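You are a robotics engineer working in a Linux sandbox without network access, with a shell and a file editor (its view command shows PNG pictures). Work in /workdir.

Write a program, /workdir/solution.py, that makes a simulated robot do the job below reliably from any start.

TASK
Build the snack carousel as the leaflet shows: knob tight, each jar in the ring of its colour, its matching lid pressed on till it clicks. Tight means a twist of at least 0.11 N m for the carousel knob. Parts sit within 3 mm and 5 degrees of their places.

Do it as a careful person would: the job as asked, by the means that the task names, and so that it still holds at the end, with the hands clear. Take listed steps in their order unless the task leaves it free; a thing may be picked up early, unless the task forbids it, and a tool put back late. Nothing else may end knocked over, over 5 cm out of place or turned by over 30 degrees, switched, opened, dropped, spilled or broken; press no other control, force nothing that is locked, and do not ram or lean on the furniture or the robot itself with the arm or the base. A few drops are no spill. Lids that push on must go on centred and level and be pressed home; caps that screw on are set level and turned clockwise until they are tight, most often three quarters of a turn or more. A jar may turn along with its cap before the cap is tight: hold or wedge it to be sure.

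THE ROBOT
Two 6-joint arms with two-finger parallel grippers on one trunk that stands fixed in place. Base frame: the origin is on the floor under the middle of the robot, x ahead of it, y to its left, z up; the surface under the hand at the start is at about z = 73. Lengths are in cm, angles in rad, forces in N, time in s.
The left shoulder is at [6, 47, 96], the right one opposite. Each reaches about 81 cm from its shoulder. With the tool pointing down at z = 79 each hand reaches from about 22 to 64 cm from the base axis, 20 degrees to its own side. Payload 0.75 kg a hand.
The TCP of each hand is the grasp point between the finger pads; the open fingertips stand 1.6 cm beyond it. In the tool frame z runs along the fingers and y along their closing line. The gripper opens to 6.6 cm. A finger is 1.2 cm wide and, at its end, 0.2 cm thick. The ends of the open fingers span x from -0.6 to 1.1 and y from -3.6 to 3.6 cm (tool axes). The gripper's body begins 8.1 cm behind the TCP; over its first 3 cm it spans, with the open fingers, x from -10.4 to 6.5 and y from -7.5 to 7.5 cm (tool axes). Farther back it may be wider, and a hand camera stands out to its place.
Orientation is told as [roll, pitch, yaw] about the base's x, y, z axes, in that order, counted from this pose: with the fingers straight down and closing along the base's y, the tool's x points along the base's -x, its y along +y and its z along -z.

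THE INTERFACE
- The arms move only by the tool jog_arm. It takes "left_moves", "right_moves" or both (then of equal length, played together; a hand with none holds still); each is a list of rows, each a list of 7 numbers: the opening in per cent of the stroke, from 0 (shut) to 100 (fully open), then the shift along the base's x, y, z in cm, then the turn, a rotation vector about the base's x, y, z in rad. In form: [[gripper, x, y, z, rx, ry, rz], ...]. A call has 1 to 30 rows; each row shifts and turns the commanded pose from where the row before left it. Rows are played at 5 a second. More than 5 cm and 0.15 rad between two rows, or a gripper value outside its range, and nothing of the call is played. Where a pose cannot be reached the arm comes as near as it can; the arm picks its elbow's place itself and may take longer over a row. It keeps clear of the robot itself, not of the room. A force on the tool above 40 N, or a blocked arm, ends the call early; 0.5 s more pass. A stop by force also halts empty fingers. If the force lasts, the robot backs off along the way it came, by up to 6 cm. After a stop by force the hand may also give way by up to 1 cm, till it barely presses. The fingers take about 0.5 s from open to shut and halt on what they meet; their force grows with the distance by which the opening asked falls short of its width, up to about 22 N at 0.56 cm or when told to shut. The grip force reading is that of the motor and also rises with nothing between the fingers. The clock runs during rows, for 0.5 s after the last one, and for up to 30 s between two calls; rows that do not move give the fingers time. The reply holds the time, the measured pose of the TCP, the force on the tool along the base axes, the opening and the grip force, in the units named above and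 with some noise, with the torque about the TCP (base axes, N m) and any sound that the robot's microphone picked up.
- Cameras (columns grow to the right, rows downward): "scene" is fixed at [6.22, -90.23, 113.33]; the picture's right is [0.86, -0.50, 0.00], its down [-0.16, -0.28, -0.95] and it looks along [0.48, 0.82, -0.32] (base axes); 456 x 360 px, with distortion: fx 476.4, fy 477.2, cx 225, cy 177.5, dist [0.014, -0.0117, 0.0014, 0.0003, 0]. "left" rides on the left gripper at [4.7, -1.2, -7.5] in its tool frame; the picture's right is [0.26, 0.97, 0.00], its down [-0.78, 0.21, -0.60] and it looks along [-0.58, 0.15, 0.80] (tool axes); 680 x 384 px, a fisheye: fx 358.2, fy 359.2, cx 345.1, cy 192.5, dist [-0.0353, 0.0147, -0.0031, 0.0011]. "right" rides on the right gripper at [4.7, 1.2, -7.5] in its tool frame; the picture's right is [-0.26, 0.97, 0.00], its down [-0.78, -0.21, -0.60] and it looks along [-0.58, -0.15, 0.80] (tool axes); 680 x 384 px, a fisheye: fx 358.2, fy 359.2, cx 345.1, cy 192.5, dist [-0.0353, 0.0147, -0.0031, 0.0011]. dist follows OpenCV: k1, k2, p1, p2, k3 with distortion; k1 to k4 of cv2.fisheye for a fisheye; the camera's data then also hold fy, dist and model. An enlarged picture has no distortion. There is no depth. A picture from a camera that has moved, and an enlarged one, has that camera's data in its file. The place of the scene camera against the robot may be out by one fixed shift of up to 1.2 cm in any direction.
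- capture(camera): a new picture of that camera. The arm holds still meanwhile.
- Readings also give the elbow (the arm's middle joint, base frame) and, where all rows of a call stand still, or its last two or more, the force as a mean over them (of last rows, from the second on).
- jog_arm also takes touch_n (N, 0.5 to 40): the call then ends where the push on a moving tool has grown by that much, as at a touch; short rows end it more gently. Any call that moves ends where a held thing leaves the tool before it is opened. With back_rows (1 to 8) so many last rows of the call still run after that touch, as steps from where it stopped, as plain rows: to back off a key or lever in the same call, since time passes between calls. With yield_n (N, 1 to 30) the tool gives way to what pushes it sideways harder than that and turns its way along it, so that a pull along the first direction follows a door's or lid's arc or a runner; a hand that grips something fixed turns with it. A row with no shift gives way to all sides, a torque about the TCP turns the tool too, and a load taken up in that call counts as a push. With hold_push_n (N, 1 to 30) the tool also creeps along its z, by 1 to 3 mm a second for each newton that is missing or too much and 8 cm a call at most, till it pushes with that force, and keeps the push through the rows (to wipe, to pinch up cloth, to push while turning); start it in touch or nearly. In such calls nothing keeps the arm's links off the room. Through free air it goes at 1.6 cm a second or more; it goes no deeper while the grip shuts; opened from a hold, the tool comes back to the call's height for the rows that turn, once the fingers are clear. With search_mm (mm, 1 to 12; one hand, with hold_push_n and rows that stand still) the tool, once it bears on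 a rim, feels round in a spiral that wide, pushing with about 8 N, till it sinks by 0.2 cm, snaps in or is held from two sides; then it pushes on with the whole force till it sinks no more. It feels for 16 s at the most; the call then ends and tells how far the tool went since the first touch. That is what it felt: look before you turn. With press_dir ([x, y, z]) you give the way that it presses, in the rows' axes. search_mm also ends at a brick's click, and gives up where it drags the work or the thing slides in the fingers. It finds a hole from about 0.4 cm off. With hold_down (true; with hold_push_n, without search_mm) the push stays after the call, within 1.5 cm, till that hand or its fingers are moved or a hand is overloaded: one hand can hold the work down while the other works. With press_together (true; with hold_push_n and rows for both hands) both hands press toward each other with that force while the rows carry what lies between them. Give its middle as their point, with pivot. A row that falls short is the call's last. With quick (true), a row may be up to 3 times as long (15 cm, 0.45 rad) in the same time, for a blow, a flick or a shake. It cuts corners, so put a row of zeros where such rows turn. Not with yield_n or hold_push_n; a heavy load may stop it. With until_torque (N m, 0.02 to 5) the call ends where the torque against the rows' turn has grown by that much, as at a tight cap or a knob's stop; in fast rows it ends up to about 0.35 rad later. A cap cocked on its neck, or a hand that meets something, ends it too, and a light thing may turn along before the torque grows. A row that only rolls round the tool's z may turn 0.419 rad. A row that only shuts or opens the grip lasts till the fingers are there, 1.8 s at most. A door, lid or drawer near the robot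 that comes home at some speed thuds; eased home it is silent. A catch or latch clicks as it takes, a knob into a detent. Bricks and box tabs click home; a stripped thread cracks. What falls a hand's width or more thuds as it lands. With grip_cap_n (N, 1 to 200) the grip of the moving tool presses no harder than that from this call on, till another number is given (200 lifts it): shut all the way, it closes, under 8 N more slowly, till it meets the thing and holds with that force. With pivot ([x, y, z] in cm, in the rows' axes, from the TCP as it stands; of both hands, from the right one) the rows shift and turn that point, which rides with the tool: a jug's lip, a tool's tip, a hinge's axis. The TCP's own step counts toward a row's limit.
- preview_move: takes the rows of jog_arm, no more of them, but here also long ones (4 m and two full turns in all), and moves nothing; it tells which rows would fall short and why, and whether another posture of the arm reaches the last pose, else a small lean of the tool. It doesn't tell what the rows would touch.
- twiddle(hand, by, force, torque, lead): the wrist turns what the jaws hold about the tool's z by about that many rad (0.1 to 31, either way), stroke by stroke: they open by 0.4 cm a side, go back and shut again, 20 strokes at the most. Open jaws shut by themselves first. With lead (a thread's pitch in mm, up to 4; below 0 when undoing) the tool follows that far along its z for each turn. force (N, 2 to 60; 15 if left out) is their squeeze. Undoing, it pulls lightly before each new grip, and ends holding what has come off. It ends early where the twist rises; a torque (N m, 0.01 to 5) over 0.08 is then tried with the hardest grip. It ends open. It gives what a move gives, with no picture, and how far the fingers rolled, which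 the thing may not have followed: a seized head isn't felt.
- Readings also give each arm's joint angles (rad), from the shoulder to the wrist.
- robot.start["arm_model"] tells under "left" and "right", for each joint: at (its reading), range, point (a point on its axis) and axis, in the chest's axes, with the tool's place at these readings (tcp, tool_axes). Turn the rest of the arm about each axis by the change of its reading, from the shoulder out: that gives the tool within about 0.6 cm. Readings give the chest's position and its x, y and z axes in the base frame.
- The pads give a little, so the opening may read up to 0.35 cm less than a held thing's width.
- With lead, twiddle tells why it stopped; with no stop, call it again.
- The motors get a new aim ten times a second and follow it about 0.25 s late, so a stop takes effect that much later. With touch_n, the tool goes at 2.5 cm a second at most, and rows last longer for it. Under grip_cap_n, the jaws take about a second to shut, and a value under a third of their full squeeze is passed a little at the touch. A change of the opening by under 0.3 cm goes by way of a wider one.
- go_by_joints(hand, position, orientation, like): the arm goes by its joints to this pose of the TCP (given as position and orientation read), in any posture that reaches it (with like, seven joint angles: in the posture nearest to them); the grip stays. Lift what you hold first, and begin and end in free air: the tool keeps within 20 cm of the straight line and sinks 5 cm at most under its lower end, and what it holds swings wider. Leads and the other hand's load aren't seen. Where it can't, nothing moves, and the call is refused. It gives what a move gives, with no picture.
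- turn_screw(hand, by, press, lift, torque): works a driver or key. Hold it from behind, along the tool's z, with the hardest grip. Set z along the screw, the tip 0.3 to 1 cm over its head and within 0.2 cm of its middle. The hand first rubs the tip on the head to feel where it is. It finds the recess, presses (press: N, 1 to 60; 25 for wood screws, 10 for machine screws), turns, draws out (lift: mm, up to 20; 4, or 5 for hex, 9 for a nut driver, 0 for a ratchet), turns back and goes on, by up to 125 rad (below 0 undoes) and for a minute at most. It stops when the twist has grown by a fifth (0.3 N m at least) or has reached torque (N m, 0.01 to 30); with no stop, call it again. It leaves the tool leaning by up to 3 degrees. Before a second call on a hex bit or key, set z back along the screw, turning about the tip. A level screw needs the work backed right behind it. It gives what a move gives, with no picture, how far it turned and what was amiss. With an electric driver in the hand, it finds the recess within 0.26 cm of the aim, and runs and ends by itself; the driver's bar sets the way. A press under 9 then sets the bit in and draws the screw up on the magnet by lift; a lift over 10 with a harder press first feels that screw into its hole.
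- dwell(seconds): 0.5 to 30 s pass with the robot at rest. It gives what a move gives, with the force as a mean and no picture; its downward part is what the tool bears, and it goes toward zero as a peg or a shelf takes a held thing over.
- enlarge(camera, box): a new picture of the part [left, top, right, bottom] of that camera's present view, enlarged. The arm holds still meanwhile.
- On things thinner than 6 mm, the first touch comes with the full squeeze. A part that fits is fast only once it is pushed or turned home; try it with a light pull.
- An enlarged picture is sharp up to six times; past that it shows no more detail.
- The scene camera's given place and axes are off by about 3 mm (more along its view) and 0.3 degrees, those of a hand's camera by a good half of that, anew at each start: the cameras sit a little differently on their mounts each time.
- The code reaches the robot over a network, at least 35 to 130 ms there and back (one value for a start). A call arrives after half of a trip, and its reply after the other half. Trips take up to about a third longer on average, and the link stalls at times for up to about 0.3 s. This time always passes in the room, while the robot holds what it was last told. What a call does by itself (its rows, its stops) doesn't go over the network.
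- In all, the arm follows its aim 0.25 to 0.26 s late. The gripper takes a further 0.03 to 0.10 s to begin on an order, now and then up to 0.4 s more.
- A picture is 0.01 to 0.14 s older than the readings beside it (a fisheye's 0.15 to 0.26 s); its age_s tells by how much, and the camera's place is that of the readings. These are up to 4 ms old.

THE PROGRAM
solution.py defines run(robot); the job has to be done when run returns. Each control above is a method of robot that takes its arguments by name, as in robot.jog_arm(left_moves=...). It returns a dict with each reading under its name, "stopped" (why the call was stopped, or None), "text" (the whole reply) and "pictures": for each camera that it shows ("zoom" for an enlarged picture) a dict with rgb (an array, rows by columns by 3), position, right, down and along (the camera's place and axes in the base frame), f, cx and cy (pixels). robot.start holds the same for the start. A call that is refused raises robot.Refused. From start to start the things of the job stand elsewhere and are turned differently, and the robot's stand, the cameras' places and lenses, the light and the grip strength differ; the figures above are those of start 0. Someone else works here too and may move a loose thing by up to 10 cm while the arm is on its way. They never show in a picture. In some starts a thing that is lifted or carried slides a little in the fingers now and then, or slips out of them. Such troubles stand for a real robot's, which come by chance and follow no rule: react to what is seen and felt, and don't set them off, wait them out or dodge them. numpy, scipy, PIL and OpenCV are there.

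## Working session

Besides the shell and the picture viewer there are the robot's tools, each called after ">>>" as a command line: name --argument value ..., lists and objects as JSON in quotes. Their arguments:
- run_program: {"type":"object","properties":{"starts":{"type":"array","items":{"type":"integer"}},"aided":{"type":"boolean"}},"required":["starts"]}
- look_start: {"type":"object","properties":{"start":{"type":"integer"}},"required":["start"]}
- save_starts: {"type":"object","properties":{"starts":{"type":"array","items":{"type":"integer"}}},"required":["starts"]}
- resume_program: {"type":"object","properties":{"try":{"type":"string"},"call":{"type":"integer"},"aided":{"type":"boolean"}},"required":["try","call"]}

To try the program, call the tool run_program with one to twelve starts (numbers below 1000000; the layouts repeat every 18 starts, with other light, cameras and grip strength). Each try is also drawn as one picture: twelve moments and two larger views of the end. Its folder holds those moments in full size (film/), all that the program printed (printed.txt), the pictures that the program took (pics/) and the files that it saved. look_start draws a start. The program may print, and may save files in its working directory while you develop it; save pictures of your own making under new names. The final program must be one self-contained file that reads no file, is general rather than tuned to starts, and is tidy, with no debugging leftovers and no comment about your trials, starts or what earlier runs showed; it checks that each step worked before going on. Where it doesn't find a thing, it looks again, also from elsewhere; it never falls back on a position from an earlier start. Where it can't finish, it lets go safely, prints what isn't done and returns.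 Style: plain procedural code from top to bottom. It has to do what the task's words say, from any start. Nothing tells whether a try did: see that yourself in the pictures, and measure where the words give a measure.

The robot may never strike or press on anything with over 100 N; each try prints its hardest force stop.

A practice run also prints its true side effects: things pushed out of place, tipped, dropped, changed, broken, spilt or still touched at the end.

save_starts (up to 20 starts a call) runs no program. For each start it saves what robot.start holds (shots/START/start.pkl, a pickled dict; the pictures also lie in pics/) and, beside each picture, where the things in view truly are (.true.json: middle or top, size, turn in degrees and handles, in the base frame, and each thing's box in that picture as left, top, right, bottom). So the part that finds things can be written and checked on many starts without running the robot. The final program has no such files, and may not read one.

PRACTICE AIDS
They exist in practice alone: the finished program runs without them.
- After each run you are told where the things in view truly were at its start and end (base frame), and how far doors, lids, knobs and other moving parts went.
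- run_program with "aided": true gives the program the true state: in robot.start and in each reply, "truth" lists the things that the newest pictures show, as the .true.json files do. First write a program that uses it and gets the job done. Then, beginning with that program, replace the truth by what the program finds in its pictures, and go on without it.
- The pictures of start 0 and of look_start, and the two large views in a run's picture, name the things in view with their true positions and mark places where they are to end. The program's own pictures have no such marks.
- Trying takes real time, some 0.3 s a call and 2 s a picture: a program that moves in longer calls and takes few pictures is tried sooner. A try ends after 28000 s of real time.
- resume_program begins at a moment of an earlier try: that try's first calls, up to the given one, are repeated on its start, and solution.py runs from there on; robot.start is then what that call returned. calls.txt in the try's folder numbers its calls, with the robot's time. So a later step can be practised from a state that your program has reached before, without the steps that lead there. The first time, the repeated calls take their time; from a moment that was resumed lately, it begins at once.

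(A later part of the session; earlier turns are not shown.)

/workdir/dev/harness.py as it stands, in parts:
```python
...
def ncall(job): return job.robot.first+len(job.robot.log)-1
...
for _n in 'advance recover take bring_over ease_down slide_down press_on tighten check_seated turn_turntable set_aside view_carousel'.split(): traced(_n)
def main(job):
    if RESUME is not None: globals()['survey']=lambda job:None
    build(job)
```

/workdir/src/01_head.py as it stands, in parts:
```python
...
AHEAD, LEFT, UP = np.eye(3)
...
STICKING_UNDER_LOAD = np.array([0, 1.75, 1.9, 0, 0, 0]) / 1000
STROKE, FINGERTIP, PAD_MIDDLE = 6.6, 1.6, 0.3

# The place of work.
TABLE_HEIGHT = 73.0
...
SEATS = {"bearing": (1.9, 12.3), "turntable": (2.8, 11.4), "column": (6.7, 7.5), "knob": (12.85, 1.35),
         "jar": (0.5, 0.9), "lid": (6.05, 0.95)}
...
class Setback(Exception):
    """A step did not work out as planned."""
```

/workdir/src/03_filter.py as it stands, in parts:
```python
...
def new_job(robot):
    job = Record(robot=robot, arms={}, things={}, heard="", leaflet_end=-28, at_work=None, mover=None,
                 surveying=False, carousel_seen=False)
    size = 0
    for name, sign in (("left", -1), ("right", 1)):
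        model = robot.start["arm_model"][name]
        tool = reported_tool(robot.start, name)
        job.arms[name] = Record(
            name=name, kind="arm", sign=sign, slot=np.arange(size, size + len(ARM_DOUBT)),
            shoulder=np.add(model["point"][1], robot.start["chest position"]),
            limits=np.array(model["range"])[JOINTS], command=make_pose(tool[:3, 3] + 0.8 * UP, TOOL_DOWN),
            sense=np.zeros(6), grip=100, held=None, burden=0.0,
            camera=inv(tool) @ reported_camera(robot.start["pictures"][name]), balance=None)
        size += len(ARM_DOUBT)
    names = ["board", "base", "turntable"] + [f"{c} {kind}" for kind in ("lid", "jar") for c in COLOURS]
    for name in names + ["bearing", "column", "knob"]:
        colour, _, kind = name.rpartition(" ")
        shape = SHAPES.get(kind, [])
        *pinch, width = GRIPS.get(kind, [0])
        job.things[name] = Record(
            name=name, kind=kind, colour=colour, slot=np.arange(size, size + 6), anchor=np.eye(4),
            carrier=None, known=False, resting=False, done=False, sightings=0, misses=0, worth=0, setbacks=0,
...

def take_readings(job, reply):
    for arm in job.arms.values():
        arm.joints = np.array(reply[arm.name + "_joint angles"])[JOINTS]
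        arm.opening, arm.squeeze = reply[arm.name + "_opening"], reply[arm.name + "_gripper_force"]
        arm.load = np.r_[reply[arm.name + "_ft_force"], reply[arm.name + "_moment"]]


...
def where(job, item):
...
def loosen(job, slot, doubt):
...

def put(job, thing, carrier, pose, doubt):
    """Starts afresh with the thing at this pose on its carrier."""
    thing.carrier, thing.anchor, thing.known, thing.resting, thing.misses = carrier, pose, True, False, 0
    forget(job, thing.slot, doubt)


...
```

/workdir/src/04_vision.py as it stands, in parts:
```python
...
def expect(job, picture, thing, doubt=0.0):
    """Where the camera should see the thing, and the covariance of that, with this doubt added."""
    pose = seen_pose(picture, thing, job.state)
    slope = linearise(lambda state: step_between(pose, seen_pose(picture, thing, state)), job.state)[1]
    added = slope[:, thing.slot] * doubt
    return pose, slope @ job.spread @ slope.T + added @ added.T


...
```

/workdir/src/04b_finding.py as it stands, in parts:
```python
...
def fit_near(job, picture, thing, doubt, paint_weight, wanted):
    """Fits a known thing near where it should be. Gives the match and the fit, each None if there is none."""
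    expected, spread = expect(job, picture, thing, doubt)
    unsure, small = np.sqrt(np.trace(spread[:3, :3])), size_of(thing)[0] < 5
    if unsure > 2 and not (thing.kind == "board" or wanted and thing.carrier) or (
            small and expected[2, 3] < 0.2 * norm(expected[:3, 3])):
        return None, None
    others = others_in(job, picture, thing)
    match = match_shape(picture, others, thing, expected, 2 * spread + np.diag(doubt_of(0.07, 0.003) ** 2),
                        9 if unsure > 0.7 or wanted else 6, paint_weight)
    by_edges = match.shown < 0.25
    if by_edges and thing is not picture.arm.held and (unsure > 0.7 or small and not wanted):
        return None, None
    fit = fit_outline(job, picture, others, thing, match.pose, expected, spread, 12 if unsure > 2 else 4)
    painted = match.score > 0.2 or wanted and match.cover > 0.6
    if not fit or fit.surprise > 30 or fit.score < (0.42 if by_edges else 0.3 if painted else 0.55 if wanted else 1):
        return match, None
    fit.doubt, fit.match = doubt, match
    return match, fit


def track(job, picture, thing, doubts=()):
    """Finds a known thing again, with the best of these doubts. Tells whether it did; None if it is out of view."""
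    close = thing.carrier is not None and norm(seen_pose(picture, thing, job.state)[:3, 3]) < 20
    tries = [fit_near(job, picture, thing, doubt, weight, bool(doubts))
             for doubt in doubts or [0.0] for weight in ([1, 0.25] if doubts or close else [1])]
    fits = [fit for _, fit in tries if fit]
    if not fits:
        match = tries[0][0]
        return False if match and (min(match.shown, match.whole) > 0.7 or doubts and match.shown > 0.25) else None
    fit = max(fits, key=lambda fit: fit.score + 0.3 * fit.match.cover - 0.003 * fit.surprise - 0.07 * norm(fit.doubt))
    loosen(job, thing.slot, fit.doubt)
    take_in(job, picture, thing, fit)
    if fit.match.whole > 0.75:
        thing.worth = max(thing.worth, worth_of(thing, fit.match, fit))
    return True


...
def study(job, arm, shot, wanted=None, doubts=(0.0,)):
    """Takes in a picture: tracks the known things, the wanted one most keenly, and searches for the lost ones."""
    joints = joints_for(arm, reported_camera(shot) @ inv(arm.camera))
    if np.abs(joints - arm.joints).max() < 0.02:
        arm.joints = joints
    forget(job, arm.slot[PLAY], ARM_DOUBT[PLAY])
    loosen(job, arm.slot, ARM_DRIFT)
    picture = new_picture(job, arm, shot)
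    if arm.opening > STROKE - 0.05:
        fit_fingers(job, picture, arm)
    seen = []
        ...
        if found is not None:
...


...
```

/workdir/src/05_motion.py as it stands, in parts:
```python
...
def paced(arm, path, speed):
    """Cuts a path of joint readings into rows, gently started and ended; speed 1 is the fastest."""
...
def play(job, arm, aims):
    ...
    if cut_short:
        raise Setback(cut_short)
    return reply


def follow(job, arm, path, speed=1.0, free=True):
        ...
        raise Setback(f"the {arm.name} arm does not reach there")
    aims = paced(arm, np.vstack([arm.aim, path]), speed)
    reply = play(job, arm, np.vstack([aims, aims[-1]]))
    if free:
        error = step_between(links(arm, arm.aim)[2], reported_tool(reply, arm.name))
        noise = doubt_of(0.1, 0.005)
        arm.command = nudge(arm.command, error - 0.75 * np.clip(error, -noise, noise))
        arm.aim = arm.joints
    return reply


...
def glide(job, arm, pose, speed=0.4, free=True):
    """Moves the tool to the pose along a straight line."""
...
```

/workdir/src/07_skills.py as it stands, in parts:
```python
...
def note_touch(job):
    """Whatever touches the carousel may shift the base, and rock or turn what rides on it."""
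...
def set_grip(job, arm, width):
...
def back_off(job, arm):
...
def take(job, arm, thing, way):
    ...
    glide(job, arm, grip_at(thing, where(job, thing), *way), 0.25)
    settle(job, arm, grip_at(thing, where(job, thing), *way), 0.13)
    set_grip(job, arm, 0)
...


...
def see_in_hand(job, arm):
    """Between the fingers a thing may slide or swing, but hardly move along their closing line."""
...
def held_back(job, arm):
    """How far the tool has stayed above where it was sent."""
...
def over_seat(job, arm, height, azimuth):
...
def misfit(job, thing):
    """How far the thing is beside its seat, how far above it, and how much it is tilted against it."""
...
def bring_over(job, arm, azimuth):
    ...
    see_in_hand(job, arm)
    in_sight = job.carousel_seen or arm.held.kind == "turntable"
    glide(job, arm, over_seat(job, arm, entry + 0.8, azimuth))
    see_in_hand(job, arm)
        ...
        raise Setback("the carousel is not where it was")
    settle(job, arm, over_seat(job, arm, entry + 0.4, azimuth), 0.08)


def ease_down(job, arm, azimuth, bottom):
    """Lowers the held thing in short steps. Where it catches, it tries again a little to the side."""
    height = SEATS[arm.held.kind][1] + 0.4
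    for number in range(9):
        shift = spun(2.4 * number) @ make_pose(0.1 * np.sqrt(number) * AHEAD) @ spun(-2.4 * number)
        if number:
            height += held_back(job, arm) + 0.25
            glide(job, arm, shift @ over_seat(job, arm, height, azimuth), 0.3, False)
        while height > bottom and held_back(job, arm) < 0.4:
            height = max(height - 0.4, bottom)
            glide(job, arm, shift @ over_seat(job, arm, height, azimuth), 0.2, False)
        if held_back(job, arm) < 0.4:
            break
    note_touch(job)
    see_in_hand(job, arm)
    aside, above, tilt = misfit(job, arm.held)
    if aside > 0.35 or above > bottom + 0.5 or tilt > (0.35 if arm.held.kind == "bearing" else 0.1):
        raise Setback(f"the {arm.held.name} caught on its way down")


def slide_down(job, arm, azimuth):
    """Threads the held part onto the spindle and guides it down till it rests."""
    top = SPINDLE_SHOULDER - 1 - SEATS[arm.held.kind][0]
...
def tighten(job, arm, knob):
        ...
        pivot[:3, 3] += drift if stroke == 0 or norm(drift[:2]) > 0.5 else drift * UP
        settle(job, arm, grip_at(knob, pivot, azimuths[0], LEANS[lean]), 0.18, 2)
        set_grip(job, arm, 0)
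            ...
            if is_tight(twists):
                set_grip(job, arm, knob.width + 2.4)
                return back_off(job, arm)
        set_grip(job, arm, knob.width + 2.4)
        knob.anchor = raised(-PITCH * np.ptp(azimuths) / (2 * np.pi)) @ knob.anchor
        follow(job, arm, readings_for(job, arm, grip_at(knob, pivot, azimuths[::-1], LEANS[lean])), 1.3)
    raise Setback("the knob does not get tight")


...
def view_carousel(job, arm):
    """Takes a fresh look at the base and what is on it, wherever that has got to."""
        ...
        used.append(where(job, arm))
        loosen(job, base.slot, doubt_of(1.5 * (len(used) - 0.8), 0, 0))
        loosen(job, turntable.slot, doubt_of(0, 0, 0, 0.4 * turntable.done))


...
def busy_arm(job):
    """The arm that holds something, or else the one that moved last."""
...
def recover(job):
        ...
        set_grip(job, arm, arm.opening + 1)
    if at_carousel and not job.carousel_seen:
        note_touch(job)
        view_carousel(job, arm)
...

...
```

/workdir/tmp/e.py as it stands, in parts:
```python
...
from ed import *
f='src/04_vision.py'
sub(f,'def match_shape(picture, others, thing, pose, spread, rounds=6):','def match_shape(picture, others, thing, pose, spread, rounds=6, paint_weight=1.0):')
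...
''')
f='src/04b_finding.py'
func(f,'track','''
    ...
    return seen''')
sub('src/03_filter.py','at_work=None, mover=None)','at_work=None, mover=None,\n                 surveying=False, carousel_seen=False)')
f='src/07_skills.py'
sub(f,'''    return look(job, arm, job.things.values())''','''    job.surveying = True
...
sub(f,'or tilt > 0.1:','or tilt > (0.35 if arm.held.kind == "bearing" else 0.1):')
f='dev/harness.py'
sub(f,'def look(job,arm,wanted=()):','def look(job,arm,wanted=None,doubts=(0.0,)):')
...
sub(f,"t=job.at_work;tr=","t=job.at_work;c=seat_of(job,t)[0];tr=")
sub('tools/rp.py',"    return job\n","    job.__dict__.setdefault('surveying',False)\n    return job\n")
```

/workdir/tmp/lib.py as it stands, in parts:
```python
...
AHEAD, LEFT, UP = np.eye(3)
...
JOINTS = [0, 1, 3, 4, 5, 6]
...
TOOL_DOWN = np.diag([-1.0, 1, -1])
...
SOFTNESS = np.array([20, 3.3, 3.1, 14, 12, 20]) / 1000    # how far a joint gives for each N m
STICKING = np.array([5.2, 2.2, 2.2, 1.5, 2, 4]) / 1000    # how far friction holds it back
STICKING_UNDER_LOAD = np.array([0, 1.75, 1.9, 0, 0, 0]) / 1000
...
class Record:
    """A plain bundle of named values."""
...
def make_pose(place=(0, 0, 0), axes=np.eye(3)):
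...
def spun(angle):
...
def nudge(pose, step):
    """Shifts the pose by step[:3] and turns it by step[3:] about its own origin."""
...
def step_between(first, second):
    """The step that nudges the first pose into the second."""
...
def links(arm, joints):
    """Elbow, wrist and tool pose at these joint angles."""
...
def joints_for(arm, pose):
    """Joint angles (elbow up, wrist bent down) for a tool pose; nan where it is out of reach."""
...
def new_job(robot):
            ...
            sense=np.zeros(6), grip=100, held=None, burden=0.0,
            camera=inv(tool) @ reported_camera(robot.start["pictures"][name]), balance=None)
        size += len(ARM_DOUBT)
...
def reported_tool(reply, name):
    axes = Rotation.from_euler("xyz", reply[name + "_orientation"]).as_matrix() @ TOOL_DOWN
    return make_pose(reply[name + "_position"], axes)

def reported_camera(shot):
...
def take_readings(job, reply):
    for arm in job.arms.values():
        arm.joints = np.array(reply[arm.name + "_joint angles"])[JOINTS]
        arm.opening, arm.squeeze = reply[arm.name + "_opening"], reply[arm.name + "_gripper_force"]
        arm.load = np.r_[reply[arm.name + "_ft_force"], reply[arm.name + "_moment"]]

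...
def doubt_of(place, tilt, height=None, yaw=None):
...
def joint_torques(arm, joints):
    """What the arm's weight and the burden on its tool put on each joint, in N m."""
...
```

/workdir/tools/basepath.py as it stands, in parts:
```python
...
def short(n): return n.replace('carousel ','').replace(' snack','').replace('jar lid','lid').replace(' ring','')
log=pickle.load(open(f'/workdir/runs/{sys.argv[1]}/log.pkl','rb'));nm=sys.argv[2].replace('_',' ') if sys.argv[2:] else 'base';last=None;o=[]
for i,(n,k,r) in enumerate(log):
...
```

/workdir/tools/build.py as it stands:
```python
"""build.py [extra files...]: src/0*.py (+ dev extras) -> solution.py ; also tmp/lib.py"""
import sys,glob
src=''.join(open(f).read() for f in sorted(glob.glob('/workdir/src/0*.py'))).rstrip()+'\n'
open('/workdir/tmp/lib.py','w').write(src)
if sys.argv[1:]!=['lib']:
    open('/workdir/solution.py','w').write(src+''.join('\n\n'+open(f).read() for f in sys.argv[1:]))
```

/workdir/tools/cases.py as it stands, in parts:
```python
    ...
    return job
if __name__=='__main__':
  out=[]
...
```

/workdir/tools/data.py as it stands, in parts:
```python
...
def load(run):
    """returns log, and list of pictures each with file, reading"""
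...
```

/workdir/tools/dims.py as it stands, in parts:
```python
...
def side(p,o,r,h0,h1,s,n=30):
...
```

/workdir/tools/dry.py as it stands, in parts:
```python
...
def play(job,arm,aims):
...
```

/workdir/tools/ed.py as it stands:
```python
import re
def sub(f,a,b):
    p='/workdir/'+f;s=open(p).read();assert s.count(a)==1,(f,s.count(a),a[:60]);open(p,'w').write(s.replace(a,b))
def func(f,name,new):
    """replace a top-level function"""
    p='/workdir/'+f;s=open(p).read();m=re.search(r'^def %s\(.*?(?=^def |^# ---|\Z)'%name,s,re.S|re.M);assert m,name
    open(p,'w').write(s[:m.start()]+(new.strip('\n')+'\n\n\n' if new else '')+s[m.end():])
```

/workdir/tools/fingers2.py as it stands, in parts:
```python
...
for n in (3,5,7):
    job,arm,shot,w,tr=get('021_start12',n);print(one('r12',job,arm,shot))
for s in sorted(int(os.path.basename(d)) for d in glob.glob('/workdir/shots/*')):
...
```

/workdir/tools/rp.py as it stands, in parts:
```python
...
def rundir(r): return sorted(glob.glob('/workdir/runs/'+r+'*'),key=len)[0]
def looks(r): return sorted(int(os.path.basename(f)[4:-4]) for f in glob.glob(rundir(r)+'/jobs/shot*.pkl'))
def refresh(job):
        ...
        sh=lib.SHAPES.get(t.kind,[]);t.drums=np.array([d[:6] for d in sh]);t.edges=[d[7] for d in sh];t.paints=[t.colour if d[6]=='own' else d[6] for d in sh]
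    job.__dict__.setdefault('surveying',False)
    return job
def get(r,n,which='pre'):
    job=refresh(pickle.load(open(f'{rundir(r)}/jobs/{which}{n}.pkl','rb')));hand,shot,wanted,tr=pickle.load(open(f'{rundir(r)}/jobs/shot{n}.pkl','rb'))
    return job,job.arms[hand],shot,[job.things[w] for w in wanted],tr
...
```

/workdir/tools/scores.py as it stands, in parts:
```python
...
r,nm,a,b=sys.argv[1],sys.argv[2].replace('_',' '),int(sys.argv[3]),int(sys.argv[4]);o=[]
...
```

```bash
cd /workdir/tools && cat > lagdata.py <<'E'
"""commanded and measured joints of every jog call of a run"""
from rp import *
def lagdata(r,name):
    log=pickle.load(open(rundir(r)+'/log.pkl','rb'));job=pickle.load(open(rundir(r)+'/jobs/pre3.pkl','rb'));arm=job.arms[name]
    T=make_pose(np.array(log[0][2][name+'_position'])+.8*UP,TOOL_DOWN);out=[]
    for i,(n,k,rep) in enumerate(log):
        if name+'_moves' in k:
            Ts=[]
            for row in k[name+'_moves']: T=nudge(T,np.array(row[1:]));Ts.append(T)
            out.append(Record(i=i,T=np.array(Ts),q=np.array(rep[name+'_joint angles'])[JOINTS],tool=reported_tool(rep,name),open=rep[name+'_opening'],grip=rep[name+'_gripper_force'],F=np.array(rep[name+'_ft_force']),stopped=rep['stopped']))
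    return arm,out
if __name__=='__main__':
  from scipy.optimize import least_squares
  for r in sys.argv[1:]:
    for name in('left','right'):
        arm,D=lagdata(r,name)
        sense=np.zeros(6);prev=None;S=[];Q=[];tau=[]
        for d in D:
            qs=joints_for(arm,d.T)
            for q in qs:
                if prev is not None: sense=np.clip(sense+(q-prev)/(STICKING+STICKING_UNDER_LOAD*np.abs(joint_torques(arm,q))),-1,1)
                prev=q
            S.append(sense);Q.append(q);tau.append(joint_torques(arm,q))
        S,Q,tau=map(np.array,(S,Q,tau));Tm=np.array([d.tool for d in D]);Tc=np.array([d.T[-1] for d in D])
        def res(p):
            q=joints_for(arm,make_pose(p[12:15])@Tc)+SOFTNESS*p[6:12]*tau-S*p[:6]*(STICKING+STICKING_UNDER_LOAD*np.abs(tau))
            return np.r_[(step_between(links(arm,q)[2],Tm)/doubt_of(.06,.003)).ravel(),(p[:12]-1)/.5]
        p0=np.r_[np.ones(12),0,0,0];f=least_squares(res,p0,loss='cauchy');e=lambda p:np.median(np.abs(res(p)[:-12].reshape(-1,6)),0)[:3]*.6
        print(r,name[0],'fric',f.x[:6],'soft',f.x[7:11],'off',f.x[12:],'med mm',e(np.r_[p0[:12],f.x[12:]]),e(f.x))
E
export OMP_NUM_THREADS=1; python3 lagdata.py 022_start6 022_start1 022_start2 022_start3 020_start5
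```

```text
022_start6 l fric [1.09 0.99 0.84 0.55 0.29 0.76] soft [1.26 0.44 0.72 0.94] off [ 0.01 -0.12 -0.07] med mm [0.94 0.94 1.75] [0.75 0.76 0.93]
022_start6 r fric [0.72 0.98 0.97 0.72 1.04 1.57] soft [1.03 1.09 1.45 1.  ] off [ 0.2   0.17 -0.31] med mm [0.97 1.03 2.06] [0.71 0.93 1.73]
022_start1 l fric [ 1.08  0.92  0.77  0.94 -1.23  1.09] soft [1.04 0.65 0.86 1.48] off [-0.04 -0.02 -0.23] med mm [0.92 0.91 0.96] [0.68 0.79 0.77]
022_start1 r fric [0.97 1.01 0.81 0.86 0.87 1.06] soft [1.09 1.01 0.39 0.34] off [0.07 0.06 0.06] med mm [0.78 0.74 1.62] [0.78 0.76 1.11]
022_start2 l fric [0.95 0.98 0.86 1.06 0.58 2.14] soft [1.04 0.98 0.11 1.89] off [-0.04  0.   -0.17] med mm [0.67 0.48 1.81] [0.52 0.43 1.94]
022_start2 r fric [0.93 1.01 0.79 1.03 1.04 1.32] soft [1.19 0.6  0.93 0.19] off [-0.06 -0.1   0.09] med mm [0.74 0.82 1.63] [0.66 0.63 0.95]
022_start3 l fric [1.   0.93 0.88 0.87 1.51 0.39] soft [1.03 1.02 0.51 0.62] off [-0.3  -0.06  0.09] med mm [1.81 0.85 1.1 ] [1.89 0.8  1.1 ]
022_start3 r fric [0.92 0.99 0.94 1.27 1.12 2.43] soft [1.05 1.14 1.21 0.41] off [0.2  0.14 0.17] med mm [0.83 0.75 1.52] [0.77 0.7  1.  ]
020_start5 l fric [0.76 1.   1.   0.23 0.94 0.62] soft [1.1  1.09 2.12 1.18] off [0.17 0.05 0.07] med mm [0.99 1.11 2.22] [0.72 1.32 0.59]
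020_start5 r fric [0.96 1.02 0.89 1.13 0.9  2.29] soft [ 0.89  1.35 -0.72 -0.6 ] off [ 0.09  0.   -0.47] med mm [0.92 0.94 1.81] [0.94 0.89 1.72]
```

```bash
cd /workdir/tools && export OMP_NUM_THREADS=1; python3 - <<'E'
from lagdata import *
np.set_printoptions(precision=0,suppress=True,linewidth=200)
arm,D=lagdata('022_start6','right');q0=None
for d in D:
    if 645<d.i<668 or 682<d.i<690:
        qc=joints_for(arm,d.T[-1]);tau=joint_torques(arm,qc)
        if q0 is None: q0=d.q;print(q0*57.3,'fric',1000*(STICKING+STICKING_UNDER_LOAD*np.abs(tau)))
        print(d.i,'cmd',1000*(qc+SOFTNESS*tau-q0),'meas',1000*(d.q-q0),'lag',1000*(qc+SOFTNESS*tau-d.q),'mm',10*(links(arm,qc+SOFTNESS*tau)[2]-d.tool)[:3,3])
E
```

```text
[55. 51. 51. -6. 39.  9.] fric [ 5. 16.  9.  2.  2.  4.]
646 cmd [ 3. -3. 27.  1. -1. 14.] meas [0. 0. 0. 0. 0. 0.] lag [ 3. -3. 27.  1. -1. 14.] mm [-4. -3. -9.]
648 cmd [ -9.   3.  41. -12. -14.  15.] meas [ -7.   9.  14. -14.  -7.   5.] lag [-2. -6. 27.  2. -7. 10.] mm [-2. -4. -7.]
650 cmd [  5.   8.  39. -14. -12.  11.] meas [  0.  14.  14. -15.  -2.   8.] lag [  5.  -6.  25.   1. -10.   3.] mm [-5. -1. -5.]
651 cmd [ -8. -23.  30.  -9.  -8.   5.] meas [-7.  5. 14. -3. -7. -4.] lag [ -1. -28.  16.  -6.  -1.   9.] mm [ 1. -2. 13.]
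652 cmd [  4.  12.  34. -15. -14.  16.] meas [  2.  16.  14. -15.  -5.   8.] lag [ 2. -4. 20. -0. -9.  8.] mm [-3. -1. -5.]
653 cmd [ -9. -20.  26.  -9. -10.   3.] meas [ -5.  14.   2. -10.   4.  -2.] lag [ -4. -34.  24.   1. -14.   5.] mm [ 2. -2. 15.]
654 cmd [  2.   3.  38. -14. -25.  15.] meas [ -2.  16.   5. -19. -19.   8.] lag [  4. -13.  33.   5.  -6.   7.] mm [-6. -2. -5.]
655 cmd [  4. -24.   4. -11.   3.   9.] meas [  0.  14. -21. -10.  18.   5.] lag [  4. -38.  25.  -1. -15.   4.] mm [-3.  2. 18.]
656 cmd [-10. -37.   3.  -5.  16.  -2.] meas [ -7.   3. -26.  -5.  30.  -6.] lag [ -3. -40.  29.  -0. -14.   4.] mm [ 1. -2. 18.]
657 cmd [  2.   1. -37.  -3.  49.  -4.] meas [ -2.   9. -61.  -5.  60.  -7.] lag [  4.  -8.  24.   2. -11.   3.] mm [-4. -0. -3.]
658 cmd [  5. -51.  -5.  -8.  55.   7.] meas [ -2.  -7. -52.  -1.  72.  -9.] lag [  7. -44.  47.  -7. -17.  16.] mm [-6. -1. 12.]
659 cmd [  5. -18.   6.  -9.  39.   9.] meas [  0.  -9. -37. -14.  54.   0.] lag [  5.  -9.  43.   5. -15.   9.] mm [-6. -2. -9.]
660 cmd [-12. -15. -41.   2.  69. -12.] meas [ -7.  -7. -57.  -1.  73. -14.] lag [-5. -8. 16.  3. -4.  2.] mm [ 0. -3. -2.]
661 cmd [-12. -13. -15.  -1.  54.  -3.] meas [ -9.  -5. -38.  -3.  54. -11.] lag [-3. -8. 23.  2. -0.  8.] mm [-1. -5. -5.]
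662 cmd [-12. -10.  -7.  -3.  43.  -2.] meas [ -9.  -5. -30.  -5.  40.  -9.] lag [-3. -5. 23.  2.  3.  7.] mm [-1. -5. -6.]
663 cmd [-12.  -7.   1.  -4.  32.  -0.] meas [ -9.  -2. -26.  -5.  33.  -9.] lag [-3. -5. 27.  1. -1.  9.] mm [-2. -5. -8.]
664 cmd [-12.  -4.   8.  -5.  21.   1.] meas [ -9.   2. -21.  -8.  25.  -4.] lag [-3. -6. 29.  3. -4.  5.] mm [-2. -5. -9.]
665 cmd [-12.  -0.  15.  -6.  11.   3.] meas [-11.   5. -16.  -8.  14.  -4.] lag [-1. -5. 31.  2. -3.  7.] mm [-2. -5. -9.]
666 cmd [-12.   4.  22.  -7.   1.   4.] meas [-11.   5.  -2. -10.   0.  -2.] lag [-1. -1. 24.  3.  1.  6.] mm [-2. -5. -8.]
667 cmd [-12.   7.  29.  -8. -10.   6.] meas [-11.  10.   4. -12.  -9.   0.] lag [-1. -3. 25.  4. -1.  6.] mm [-2. -5. -8.]
683 cmd [ 10. -32.  48. -50. -27.  35.] meas [  3.  10.  -2. -45.  -7.  22.] lag [  7. -42.  50.  -5. -20.  13.] mm [-6. -1. 11.]
685 cmd [ 11.   6.  59. -58. -43.  41.] meas [  5.  19.  21. -56. -36.  31.] lag [  6. -13.  38.  -2.  -7.  10.] mm [-7. -3. -6.]
686 cmd [  7. -27.  37. -52. -30.  30.] meas [  5.  12.  21. -50. -30.  21.] lag [  2. -39.  16.  -2.  -0.   9.] mm [-1.  0. 20.]
687 cmd [  3.   4.  37. -57. -30.  41.] meas [  5.  14.  19. -54. -28.  27.] lag [ -2. -10.  18.  -3.  -2.  14.] mm [-1. -3. -1.]
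688 cmd [ -0.   9.  58. -58. -42.  42.] meas [  0.  14.  32. -56. -40.  34.] lag [-0. -5. 26. -2. -2.  8.] mm [-3. -5. -7.]
689 cmd [ -0.  14.  63. -60. -52.  44.] meas [  0.  16.  32. -56. -50.  34.] lag [-0. -2. 31. -4. -2. 10.] mm [ -3.  -6. -11.]
```

```bash
cd /workdir/tools && export OMP_NUM_THREADS=1; python3 - <<'E'
from lagdata import *
np.set_printoptions(precision=1,suppress=True,linewidth=200)
r='022_start6'
log=pickle.load(open(rundir(r)+'/log.pkl','rb'));A=[]
for n in looks(r):
    job,arm,shot,w,tr=get(r,n)
    rep=log[n-1][2]
    if arm.name+'_position' not in rep: continue
    Tc=reported_camera(shot)@inv(arm.camera);q=np.array(rep[arm.name+'_joint angles'])[JOINTS];Tr=reported_tool(rep,arm.name)
    a=np.r_[1000*(q-joints_for(arm,Tc)),step_between(Tc,Tr)*[10,10,10,1e3,1e3,1e3],step_between(Tc,links(arm,q)[2])*[10,10,10,1e3,1e3,1e3],q[2]]
    if arm.name=='right': A.append(a)
    if 640<n<700: print(n,a[:6],a[6:12],a[12:18])
A=np.array(A)
for m in (A[:,-1]<1.05,A[:,-1]>1.05): print(m.sum(),'mean',A[m].mean(0),'\n  sd',A[m].std(0))
print(shot['position'],shot['right'],log[0][2]['pictures']['right'].keys() if 'pictures' in log[0][2] else '')
E
```

```text
647 [ 1.1 -0.7 -0.9 -1.   1.6 -0.2] [-1.2  0.4  0.7  0.6 -0.7 -0.1] [-0.5  0.4  0.7 -0.6 -1.   1.3]
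649 [ 2.  -1.  -0.2  0.3  3.4 -0.7] [-1.2  0.6  1.   0.1  0.1  1.7] [-1.3  0.4  0.3 -2.   1.1  2. ]
680 [ 1.7 -3.5  2.3 -0.4  1.4 -1.5] [-1.3  0.1  0.8 -0.8  0.5  1. ] [-1.1  0.3  1.3 -1.  -1.   2.9]
682 [ 2.1 -0.9 -0.4  0.3  1.5  0.1] [-1.1  0.4  0.7 -0.3  0.1  2. ] [-1.2  0.8  0.6 -0.   0.3  1.8]
684 [ 1.2 -2.3 -1.   0.9  2.6 -1.7] [-1.2  0.2  0.8 -1.2  0.6  2. ] [-0.7  0.5  1.7  0.3 -0.5  1.9]
695 [ 2.1 -2.2  0.  -0.3  2.6  0.3] [-1.4  0.5  0.8 -0.2  1.   2.1] [-1.2  0.6  1.2 -0.4  0.   1.5]
47 mean [ 1.7 -1.4  0.1  0.3  1.9 -0.7 -1.1  0.5  0.7  0.1  0.3  1.5 -1.   0.6  0.7 -0.6  0.4  2.   0.9] 
  sd [0.9 1.5 2.6 0.9 1.5 1.3 0.3 0.2 0.2 0.7 0.5 0.7 0.5 0.3 0.5 0.9 0.8 0.6 0.1]
51 mean [ 1.5 -2.1  1.7  0.   0.9 -0.7 -1.1  0.3  0.6  0.1  0.4  1.2 -1.   0.3  0.6 -0.3  0.5  2.1  1.5] 
  sd [1.8 2.2 3.5 1.2 1.9 2.3 0.7 0.6 0.3 0.7 0.7 0.7 0.7 0.6 0.4 0.9 0.9 0.9 0.4]
[47.1 -5.8 93. ] [-0.5  0.9  0.1] dict_keys(['position', 'right', 'down', 'along', 'f', 'cx', 'cy', 'fy', 'dist', 'model', 'age_s'])
```

```bash
cd /workdir/tools && export OMP_NUM_THREADS=1; python3 - <<'E'
from lagdata import *
np.set_printoptions(precision=2,suppress=True,linewidth=200)
for r in ['022_start6','022_start1','022_start2','022_start3','021_start12','021_start7']:
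  log=pickle.load(open(rundir(r)+'/log.pkl','rb'));A={'left':[],'right':[]};job=pickle.load(open(rundir(r)+'/jobs/pre3.pkl','rb'))
  for n in looks(r):
    hand,shot,w,tr=pickle.load(open(f'{rundir(r)}/jobs/shot{n}.pkl','rb'));arm=job.arms[hand]
    rep=log[n-1][2]
    if arm.name+'_position' not in rep: continue
    Tr=reported_tool(rep,hand);q=np.array(rep[arm.name+'_joint angles'])[JOINTS];Tc=reported_camera(shot)@inv(arm.camera)
    A[hand].append(np.r_[(inv(Tr)@reported_camera(shot))[:3,3],10*step_between(Tc,Tr)[:3],10*(inv(Tc)@Tr)[:3,3],10*step_between(links(arm,q)[2],Tr)[:3]])
  for h,a in A.items():
    a=np.array(a);print(r,h[0],'start',job.arms[h].camera[:3,3],'mean',a[:,:3].mean(0),'room mm',a[:,3:6].mean(0),a[:,3:6].std(0),'tool sd',a[:,6:9].std(0),'fk',a[:,9:].mean(0))
E
```

```text
022_start6 l start [ 4.69 -1.24 -7.56] mean [ 4.69 -1.22 -7.53] room mm [-0.25 -0.14  0.33] [0.2  0.19 0.13] tool sd [0.23 0.24 0.18] fk [-0.08 -0.08  0.03]
022_start6 r start [ 4.57  1.3  -7.58] mean [ 4.6   1.2  -7.51] room mm [-1.12  0.4   0.66] [0.56 0.49 0.25] tool sd [0.44 0.66 0.36] fk [-0.13 -0.07  0.03]
022_start1 l start [ 4.7  -1.23 -7.55] mean [ 4.72 -1.23 -7.55] room mm [ 0.21 -0.18  0.06] [0.16 0.15 0.14] tool sd [0.17 0.18 0.16] fk [ 0.19  0.12 -0.  ]
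022_start1 r start [ 4.71  1.34 -7.55] mean [ 4.66  1.33 -7.54] room mm [-0.36 -0.51 -0.03] [0.4  0.28 0.18] tool sd [0.49 0.31 0.23] fk [ 0.1   0.18 -0.04]
022_start2 l start [ 4.75 -1.24 -7.58] mean [ 4.72 -1.26 -7.54] room mm [0.07 0.3  0.23] [0.33 0.32 0.19] tool sd [0.21 0.28 0.17] fk [-0.23  0.14  0.14]
022_start2 r start [ 4.86  1.2  -7.54] mean [ 4.82  1.31 -7.59] room mm [ 1.   -0.55 -0.47] [0.66 0.51 0.26] tool sd [0.61 0.62 0.29] fk [-0.19  0.22  0.15]
022_start3 l start [ 4.73 -1.27 -7.59] mean [ 4.7  -1.28 -7.54] room mm [-0.37  0.36  0.32] [0.24 0.24 0.18] tool sd [0.2  0.19 0.21] fk [ 0.05 -0.02 -0.3 ]
022_start3 r start [ 4.7   1.12 -7.56] mean [ 4.75  1.14 -7.59] room mm [ 0.46  0.33 -0.18] [0.61 0.33 0.19] tool sd [0.54 0.34 0.31] fk [ 0.14  0.03 -0.11]
021_start12 l start [ 4.7  -1.3  -7.57] mean [ 4.7  -1.27 -7.54] room mm [-0.25 -0.04  0.3 ] [0.31 0.21 0.15] tool sd [0.2  0.26 0.17] fk [0.15 0.08 0.01]
021_start12 r start [ 4.67  1.11 -7.57] mean [ 4.76  1.15 -7.58] room mm [0.62 0.68 0.26] [0.31 0.53 0.21] tool sd [0.44 0.42 0.24] fk [ 0.13  0.08 -0.03]
021_start7 l start [ 4.72 -1.21 -7.54] mean [ 4.73 -1.22 -7.55] room mm [ 0.25 -0.11 -0.01] [0.34 0.3  0.22] tool sd [0.3  0.33 0.21] fk [-0.08 -0.24 -0.03]
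021_start7 r start [ 4.74  1.41 -7.57] mean [ 4.63  1.33 -7.54] room mm [-1.02 -0.9  -0.11] [0.8  0.8  0.24] tool sd [0.71 0.74 0.32] fk [-0.06 -0.16 -0.02]
```

```bash
cd /workdir/tools && export OMP_NUM_THREADS=1; python3 - <<'E'
from lagdata import *
from scipy.optimize import least_squares
np.set_printoptions(precision=2,suppress=True,linewidth=200)
for r in ['022_start6','022_start2','021_start7']:
  log=pickle.load(open(rundir(r)+'/log.pkl','rb'));A={'left':[],'right':[]};job=pickle.load(open(rundir(r)+'/jobs/pre3.pkl','rb'))
  for n in looks(r):
    hand,shot,w,tr=pickle.load(open(f'{rundir(r)}/jobs/shot{n}.pkl','rb'));arm=job.arms[hand]
    rep=log[n-1][2]
    if arm.name+'_position' not in rep: continue
    A[hand].append((reported_tool(rep,hand),reported_camera(shot),n))
  for h,a in A.items():
    arm=job.arms[h];Tr,C,N=map(np.array,zip(*a))
    for nm,k,f in (('tool',6,lambda p:Tr@nudge(arm.camera,p)),('tool+room',12,lambda p:nudge(np.eye(4),p[6:])@Tr@nudge(arm.camera,p[:6])),('tool+joints',12,lambda p:links(arm,joints_for(arm,Tr)+p[6:])[2]@nudge(arm.camera,p[:6]))):
        res=lambda p:(step_between(f(p),C)*[10,10,10,300,300,300]).ravel()
        s=least_squares(lambda p:np.r_[res(p),p],np.zeros(k));print(r,h[0],nm,'res mm/mrad',res(s.x).reshape(-1,6).std(0)*[1,1,1,3.3,3.3,3.3],'cam',nudge(arm.camera,s.x[:6])[:3,3],s.x[6:]*([10,10,10,1e3,1e3,1e3] if 'room' in nm else 1e3))
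E
```

```text
022_start6 l tool res mm/mrad [0.2  0.24 0.14 0.64 0.71 0.77] cam [ 4.69 -1.22 -7.53] []
022_start6 l tool+room res mm/mrad [0.16 0.16 0.14 0.58 0.65 0.76] cam [ 4.71 -1.25 -7.56] [ 0.97  0.64 -0.46  0.44 -0.62  0.02]
022_start6 l tool+joints res mm/mrad [0.18 0.16 0.16 0.59 0.66 0.79] cam [ 4.72 -1.24 -7.55] [-0.56  0.54 -0.92 -0.65  0.34 -0.42]
022_start6 r tool res mm/mrad [0.42 0.55 0.26 0.65 0.56 0.65] cam [ 4.6   1.2  -7.51] []
022_start6 r tool+room res mm/mrad [0.15 0.18 0.17 0.61 0.54 0.65] cam [ 4.71  1.25 -7.55] [ 1.64  0.86  0.01  0.23 -0.32  0.06]
022_start6 r tool+joints res mm/mrad [0.24 0.37 0.2  0.66 0.61 0.68] cam [ 4.64  1.31 -7.54] [ -0.67   2.76  -5.04  -0.1    1.   -15.93]
022_start2 l tool res mm/mrad [0.22 0.13 0.13 0.66 0.77 0.39] cam [ 4.72 -1.26 -7.54] []
022_start2 l tool+room res mm/mrad [0.2  0.13 0.14 0.58 0.64 0.39] cam [ 4.71 -1.25 -7.57] [ 1.08  0.14 -0.8   0.44 -1.45  0.06]
022_start2 l tool+joints res mm/mrad [0.2  0.14 0.14 0.66 0.71 0.56] cam [ 4.72 -1.24 -7.52] [ 1.09 -0.68  0.47 -1.37 -0.54  4.51]
022_start2 r tool res mm/mrad [0.5  0.57 0.25 0.9  0.73 0.62] cam [ 4.82  1.31 -7.59] []
022_start2 r tool+room res mm/mrad [0.17 0.17 0.22 0.67 0.58 0.62] cam [ 4.71  1.25 -7.55] [-0.27 -0.32 -0.3   0.21 -1.27  0.01]
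022_start2 r tool+joints res mm/mrad [0.28 0.31 0.3  0.82 0.67 0.72] cam [ 4.78  1.19 -7.55] [ 1.72 -3.55  5.39 -0.73 -2.34 13.34]
021_start7 l tool res mm/mrad [0.25 0.18 0.23 0.82 1.17 0.7 ] cam [ 4.73 -1.22 -7.55] []
021_start7 l tool+room res mm/mrad [0.17 0.17 0.31 0.71 0.73 0.67] cam [ 4.71 -1.25 -7.55] [-0.81  1.39  0.17  1.1   0.79  0.25]
021_start7 l tool+joints res mm/mrad [0.19 0.18 0.24 0.77 0.69 0.68] cam [ 4.73 -1.21 -7.57] [-0.37 -0.11  1.04 -0.53  0.72  6.14]
021_start7 r tool res mm/mrad [0.58 0.49 0.21 0.9  1.09 0.81] cam [ 4.63  1.33 -7.54] []
021_start7 r tool+room res mm/mrad [0.18 0.19 0.25 0.62 0.74 0.69] cam [ 4.72  1.25 -7.55] [-0.7   2.8   0.63  1.4   0.7   0.01]
021_start7 r tool+joints res mm/mrad [0.52 0.3  0.17 0.59 0.93 0.77] cam [ 4.64  1.37 -7.55] [  1.93   1.26  -2.59   1.88   0.53 -26.99]
```

```bash
cd /workdir/tools
python3 - <<'E'
from ed import *
sub('src/01_head.py','STROKE, FINGERTIP, PAD_MIDDLE = 6.6, 1.6, 0.3\n','STROKE, FINGERTIP, PAD_MIDDLE = 6.6, 1.6, 0.3\nCAMERA_PLACE = np.array([4.71, 1.25, -7.55])              # on the right tool; the left mirrors it\n')
sub('src/03_filter.py','''        tool = reported_tool(robot.start, name)
''','''        tool, camera = reported_tool(robot.start, name), reported_camera(robot.start["pictures"][name])
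''')
sub('src/03_filter.py','''            sense=np.zeros(6), grip=100, held=None, burden=0.0,
            camera=inv(tool) @ reported_camera(robot.start["pictures"][name]), balance=None)
''','''            sense=np.zeros(6), grip=100, held=None, burden=0.0, balance=None, camera_shifts=[],
            camera=make_pose(CAMERA_PLACE * [1, sign, 1], (inv(tool) @ camera)[:3, :3]))
''')
sub('src/03_filter.py','''        arm.joints = np.array(reply[arm.name + "_joint angles"])[JOINTS]
''','''        arm.joints = np.array(reply[arm.name + "_joint angles"])[JOINTS]
        refine_joints(arm, reported_tool(reply, arm.name))
''')
sub('src/03_filter.py','def take_readings','''def refine_joints(arm, tool):
    """A pose of the tool is read more finely than the joint angles are."""
    joints = joints_for(arm, tool)
    if np.abs(joints - arm.joints).max() < 0.02:
        arm.joints = joints


def take_readings''')
sub('src/04b_finding.py','''    joints = joints_for(arm, reported_camera(shot) @ inv(arm.camera))
    if np.abs(joints - arm.joints).max() < 0.02:
        arm.joints = joints
''','''    tool = reported_camera(shot) @ inv(arm.camera)
    arm.camera_shifts.append((tool - links(arm, arm.joints)[2])[:3, 3])
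    refine_joints(arm, make_pose(-np.median(arm.camera_shifts, 0)) @ tool)
''')
# wide hypothesis for a knocked carousel
sub('src/04_vision.py','''    added = slope[:, thing.slot] * doubt
''','''    added = slope[:, loose_slot(thing)] * doubt
''')
sub('src/03_filter.py','def put(job','''def loose_slot(thing):
    """The numbers that change when the thing is pushed: once on the spindle, it shifts only with the base."""
    if thing.done and thing.carrier.kind == "base":
        return np.r_[thing.carrier.slot[:2], thing.slot[2:]]
    return thing.slot


def put(job''')
sub('src/04b_finding.py','''    fits = [fit for _, fit in tries if fit]
    if not fits:
''','''    if thing.kind == "turntable" and thing.done and not any(fit and fit.score > 0.54 for _, fit in tries):
        tries.append(fit_near(job, picture, thing, doubt_of(0.6, 0.01, 0, 0.15), 1, True))
    fits = [fit for _, fit in tries if fit]
    if not fits:
''')
sub('src/04b_finding.py','    loosen(job, thing.slot, fit.doubt)\n','    loosen(job, loose_slot(thing), fit.doubt)\n')
sub('src/04b_finding.py','''    painted = match.score > 0.2 or wanted and match.cover > 0.6
    if not fit or fit.surprise > 30 or fit.score < (0.42 if by_edges else 0.3 if painted else 0.55 if wanted else 1):
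        return match, None
''','''    painted = not by_edges and (match.score > 0.2 or wanted and match.cover > 0.6)
    least = 0.3 if painted else 0.42 if by_edges or thing is picture.arm.held else 0.55 if wanted else 1
    if not fit or fit.surprise > 30 or fit.score < least:
        return match, None
''')
sub('src/05_motion.py','''    aims = paced(arm, np.vstack([arm.aim, path]), speed)
    reply = play(job, arm, np.vstack([aims, aims[-1]]))
    if free:
        error = step_between(links(arm, arm.aim)[2], reported_tool(reply, arm.name))
        noise = doubt_of(0.1, 0.005)
        arm.command = nudge(arm.command, error - 0.75 * np.clip(error, -noise, noise))
        arm.aim = arm.joints
    return reply
''','''    start, aims = arm.aim, paced(arm, np.vstack([arm.aim, path]), speed)
    play(job, arm, np.vstack([aims, aims[-1]]))
    if free:
        began, aimed, ended = links(arm, [start, arm.aim, arm.joints])[2]
        error = step_between(aimed, ended)
        scatter = doubt_of(0.1, 0.005) * np.interp(norm((aimed - began)[:3, 3]), [1, 4], [4, 1])
        arm.command = nudge(arm.command, error - 0.72 * np.clip(error, -scatter, scatter))
        arm.aim = arm.joints
''')
sub('src/05_motion.py','''        raise Setback(cut_short)
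    return reply
''','''        raise Setback(cut_short)
''')
func('src/05_motion.py','settle','''
def settle(job, arm, pose, aside, height, tries=4):
    """Edges the tool on until it is at the pose, to within so much to the side and in height."""
    for _ in range(tries):
        error = step_between(where(job, arm), pose)
        if norm(error / doubt_of(aside, aside / 6, height, aside / 3)) < 1:
            break
        glide(job, arm, pose)
''')
sub('src/07_skills.py','*way), 0.13)','*way), 0.13, 0.2)')
sub('src/07_skills.py','entry + 0.4, azimuth), 0.08)','entry + 0.45, azimuth), 0.09, 0.45)')
sub('src/07_skills.py','LEANS[lean]), 0.18, 2)','LEANS[lean]), 0.18, 0.3, 2)')
sub('src/07_skills.py','arm.held.kind == "turntable"\n','arm.held.kind in ("turntable", "column")\n')
func('src/07_skills.py','ease_down','''
def ease_down(job, arm, azimuth, bottom):
    """Lowers the held thing in short steps. Where it catches, it tries again a little to the side."""
    height = top = SEATS[arm.held.kind][1] + 0.4
    for number in range(7):
        shift = spun(2.4 * number) @ make_pose(0.1 * np.sqrt(number) * AHEAD) @ spun(-2.4 * number)
        if number:
            height = min(height + held_back(job, arm) + 0.4, top)
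            glide(job, arm, shift @ over_seat(job, arm, height, azimuth), 0.3, height > top - 0.2)
        sinking = True
        while height > bottom and sinking:
            height, before = max(height - 0.4, bottom), where(job, arm)[2, 3]
            glide(job, arm, shift @ over_seat(job, arm, height, azimuth), 0.2, False)
            sinking = held_back(job, arm) < 0.4 + 1.5 * (before - where(job, arm)[2, 3])
        if held_back(job, arm) < 0.4:
            break
    note_touch(job)
    see_in_hand(job, arm)
    aside, above, tilt = misfit(job, arm.held)
    if aside > 0.35 or above > bottom + 0.5 or tilt > (0.35 if arm.held.kind == "bearing" else 0.1):
        raise Setback(f"the {arm.held.name} caught on its way down")
''')
sub('src/07_skills.py','''                set_grip(job, arm, knob.width + 2.4)
                return back_off(job, arm)
''','''                set_grip(job, arm, knob.width + 2.4)
                back_off(job, arm)
                loosen(job, loose_slot(job.things["turntable"]), doubt_of(0.5, 0.02, 0, 0.15))
                return view_carousel(job, arm)
''')
sub('src/07_skills.py','''    if at_carousel and not job.carousel_seen:
''','''    if at_carousel and not (job.carousel_seen and busy_arm(job).held):
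''')
sub('src/07_skills.py','''        loosen(job, base.slot, doubt_of(1.5 * (len(used) - 0.8), 0, 0))
        loosen(job, turntable.slot, doubt_of(0, 0, 0, 0.4 * turntable.done))
''','''        loosen(job, loose_slot(top), doubt_of(1.5 * (len(used) - 0.8), 0, 0, 0.4))
''')
sub('tools/rp.py',"    job.__dict__.setdefault('surveying',False)\n","    job.__dict__.setdefault('surveying',False)\n    for a in job.arms.values(): a.__dict__.setdefault('camera_shifts',[np.zeros(3)]*9)\n")
sub('dev/harness.py','def main(job):','''_follow=follow;MOVES=[]
def follow(job,arm,path,speed=1.0,free=True):
    a=links(arm,arm.joints)[2];_follow(job,arm,path,speed,free);b=links(arm,path[-1])[2]
    MOVES.append(np.r_[ncall(job),arm.sign,free,step_between(a,b),step_between(b,links(arm,arm.joints)[2]),b[:3,3]])
    if len(MOVES)%20==0: np.save('moves.npy',np.array(MOVES))
def main(job):''')
E
cd .. && python3 tools/build.py dev/harness.py && cd tools && export OMP_NUM_THREADS=1; python3 scores.py 022_start6 turntable 290 420 > /tmp/o1 & python3 scores.py 022_start1 turntable 500 620 > /tmp/o2; wait; cat /tmp/o1 /tmp/o2; python3 scores.py 022_start6 bearing 30 40; python3 dry.py 6 | cut -c1-100
```

```text
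31:0.56/s1/v86 33:0.54/s0/v86 35:0.56/s0/v86 37:0.55/s0/v85
The carousel is built.
== 6 cpu 21 t 694 calls 340 pics 115 undone [] be l -50/25>-40 | tu l 40/25>-40 | co l -30/25>-40 | Traceback (most recent call last):
  File "/workdir/tools/scores.py", line 9, in <module>
    F.clear();job,arm,shot,seen,TT=redo(r,n)
                                   ~~~~^^^^^
  File "/workdir/tools/rp.py", line 16, in redo
    job,arm,shot,w,tr=get(r,n);seen=study(job,arm,shot,w[0] if w else None,job.doubts)
                                    ~~~~~^^^^^^^^^^^^^^^^^^^^^^^^^^^^^^^^^^^^^^^^^^^^^
  File "/workdir/tmp/lib.py", line 821, in study
    fit_fingers(job, picture, arm)
    ~~~~~~~~~~~^^^^^^^^^^^^^^^^^^^
  File "/workdir/tmp/lib.py", line 802, in fit_fingers
    expected, spread = expect(job, picture, arm)
                       ~~~~~~^^^^^^^^^^^^^^^^^^^
  File "/workdir/tmp/lib.py", line 605, in expect
    added = slope[:, loose_slot(thing)] * doubt
                     ~~~~~~~~~~^^^^^^^
  File "/workdir/tmp/lib.py", line 313, in loose_slot
    if thing.done and thing.carrier.kind == "base":
       ^^^^^^^^^^
AttributeError: 'Record' object has no attribute 'done'
Traceback (most recent call last):
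  File "/workdir/tools/scores.py", line 9, in <module>
    F.clear();job,arm,shot,seen,TT=redo(r,n)
                                   ~~~~^^^^^
  File "/workdir/tools/rp.py", line 16, in redo
    job,arm,shot,w,tr=get(r,n);seen=study(job,arm,shot,w[0] if w else None,job.doubts)
                                    ~~~~~^^^^^^^^^^^^^^^^^^^^^^^^^^^^^^^^^^^^^^^^^^^^^
  File "/workdir/tmp/lib.py", line 821, in study
    fit_fingers(job, picture, arm)
    ~~~~~~~~~~~^^^^^^^^^^^^^^^^^^^
  File "/workdir/tmp/lib.py", line 802, in fit_fingers
    expected, spread = expect(job, picture, arm)
                       ~~~~~~^^^^^^^^^^^^^^^^^^^
  File "/workdir/tmp/lib.py", line 605, in expect
    added = slope[:, loose_slot(thing)] * doubt
                     ~~~~~~~~~~^^^^^^^
  File "/workdir/tmp/lib.py", line 313, in loose_slot
    if thing.done and thing.carrier.kind == "base":
       ^^^^^^^^^^
AttributeError: 'Record' object has no attribute 'done'
```

```bash
cd /workdir/tools && python3 - <<'E'
from ed import *
sub('src/03_filter.py','''    """The numbers that change when the thing is pushed: once on the spindle, it shifts only with the base."""
    if thing.done and thing.carrier.kind == "base":
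''','''    """The numbers that change when the thing is pushed: the fitted turntable shifts only with the base."""
    if thing.kind == "turntable" and thing.done:
''')
E
cd .. && python3 tools/build.py dev/harness.py && cd tools && export OMP_NUM_THREADS=1; python3 scores.py 022_start6 turntable 290 420 > /tmp/o1 2>&1 & python3 scores.py 022_start1 turntable 500 620 > /tmp/o2 2>&1; wait; cat /tmp/o1 /tmp/o2
```

```text
296:0.55/s0/v11(8) 299:0.53/s2/v45(1) 301:0.61/s3/v40(1) 306:0.60/s4/v30(0) 308:0.62/s4/v31(0) 340:0.65/s7/v31(-0) 342:0.64/s2/v30(0) 344:0.63/s2/v31(0) 376:0.68/s5/v32(0) 387:0.63/s2/v80(-0) 389:0.67/s1/v26(-0) 391:0.54/s9/v11(2) 400:0.67/s4/v25(-0) 402:0.70/s3/v23(-0) 409:0.64/s10/v24(-0) 412:0.69/s1/v46(0) 414:0.56/s2/v23(0)
502:0.69/s0/v15(1) 512:0.59/s2/v7(-0) 522:0.50/s2/v14(0) 524:0.51/s1/v14(0) 533:0.62/s0/v14(0) 543:0.45/s1/v17(-0) 545:0.63/s2/v22(-0) 550:0.43/s3/v28(-0) 552:0.58/s3/v23(-0) 558:0.53/s2/v26(0) 568:0.70/s4/v15(1) 570:0.70/s2/v15(1) 579:0.73/s1/v19(1) 588:0.53/s0/v28(-0) 598:0.61/s1/v6(-0) 600:0.63/s1/v8(-0) 606:0.64/s1/v13(0) 615:0.63/s0/v7(-0)
```

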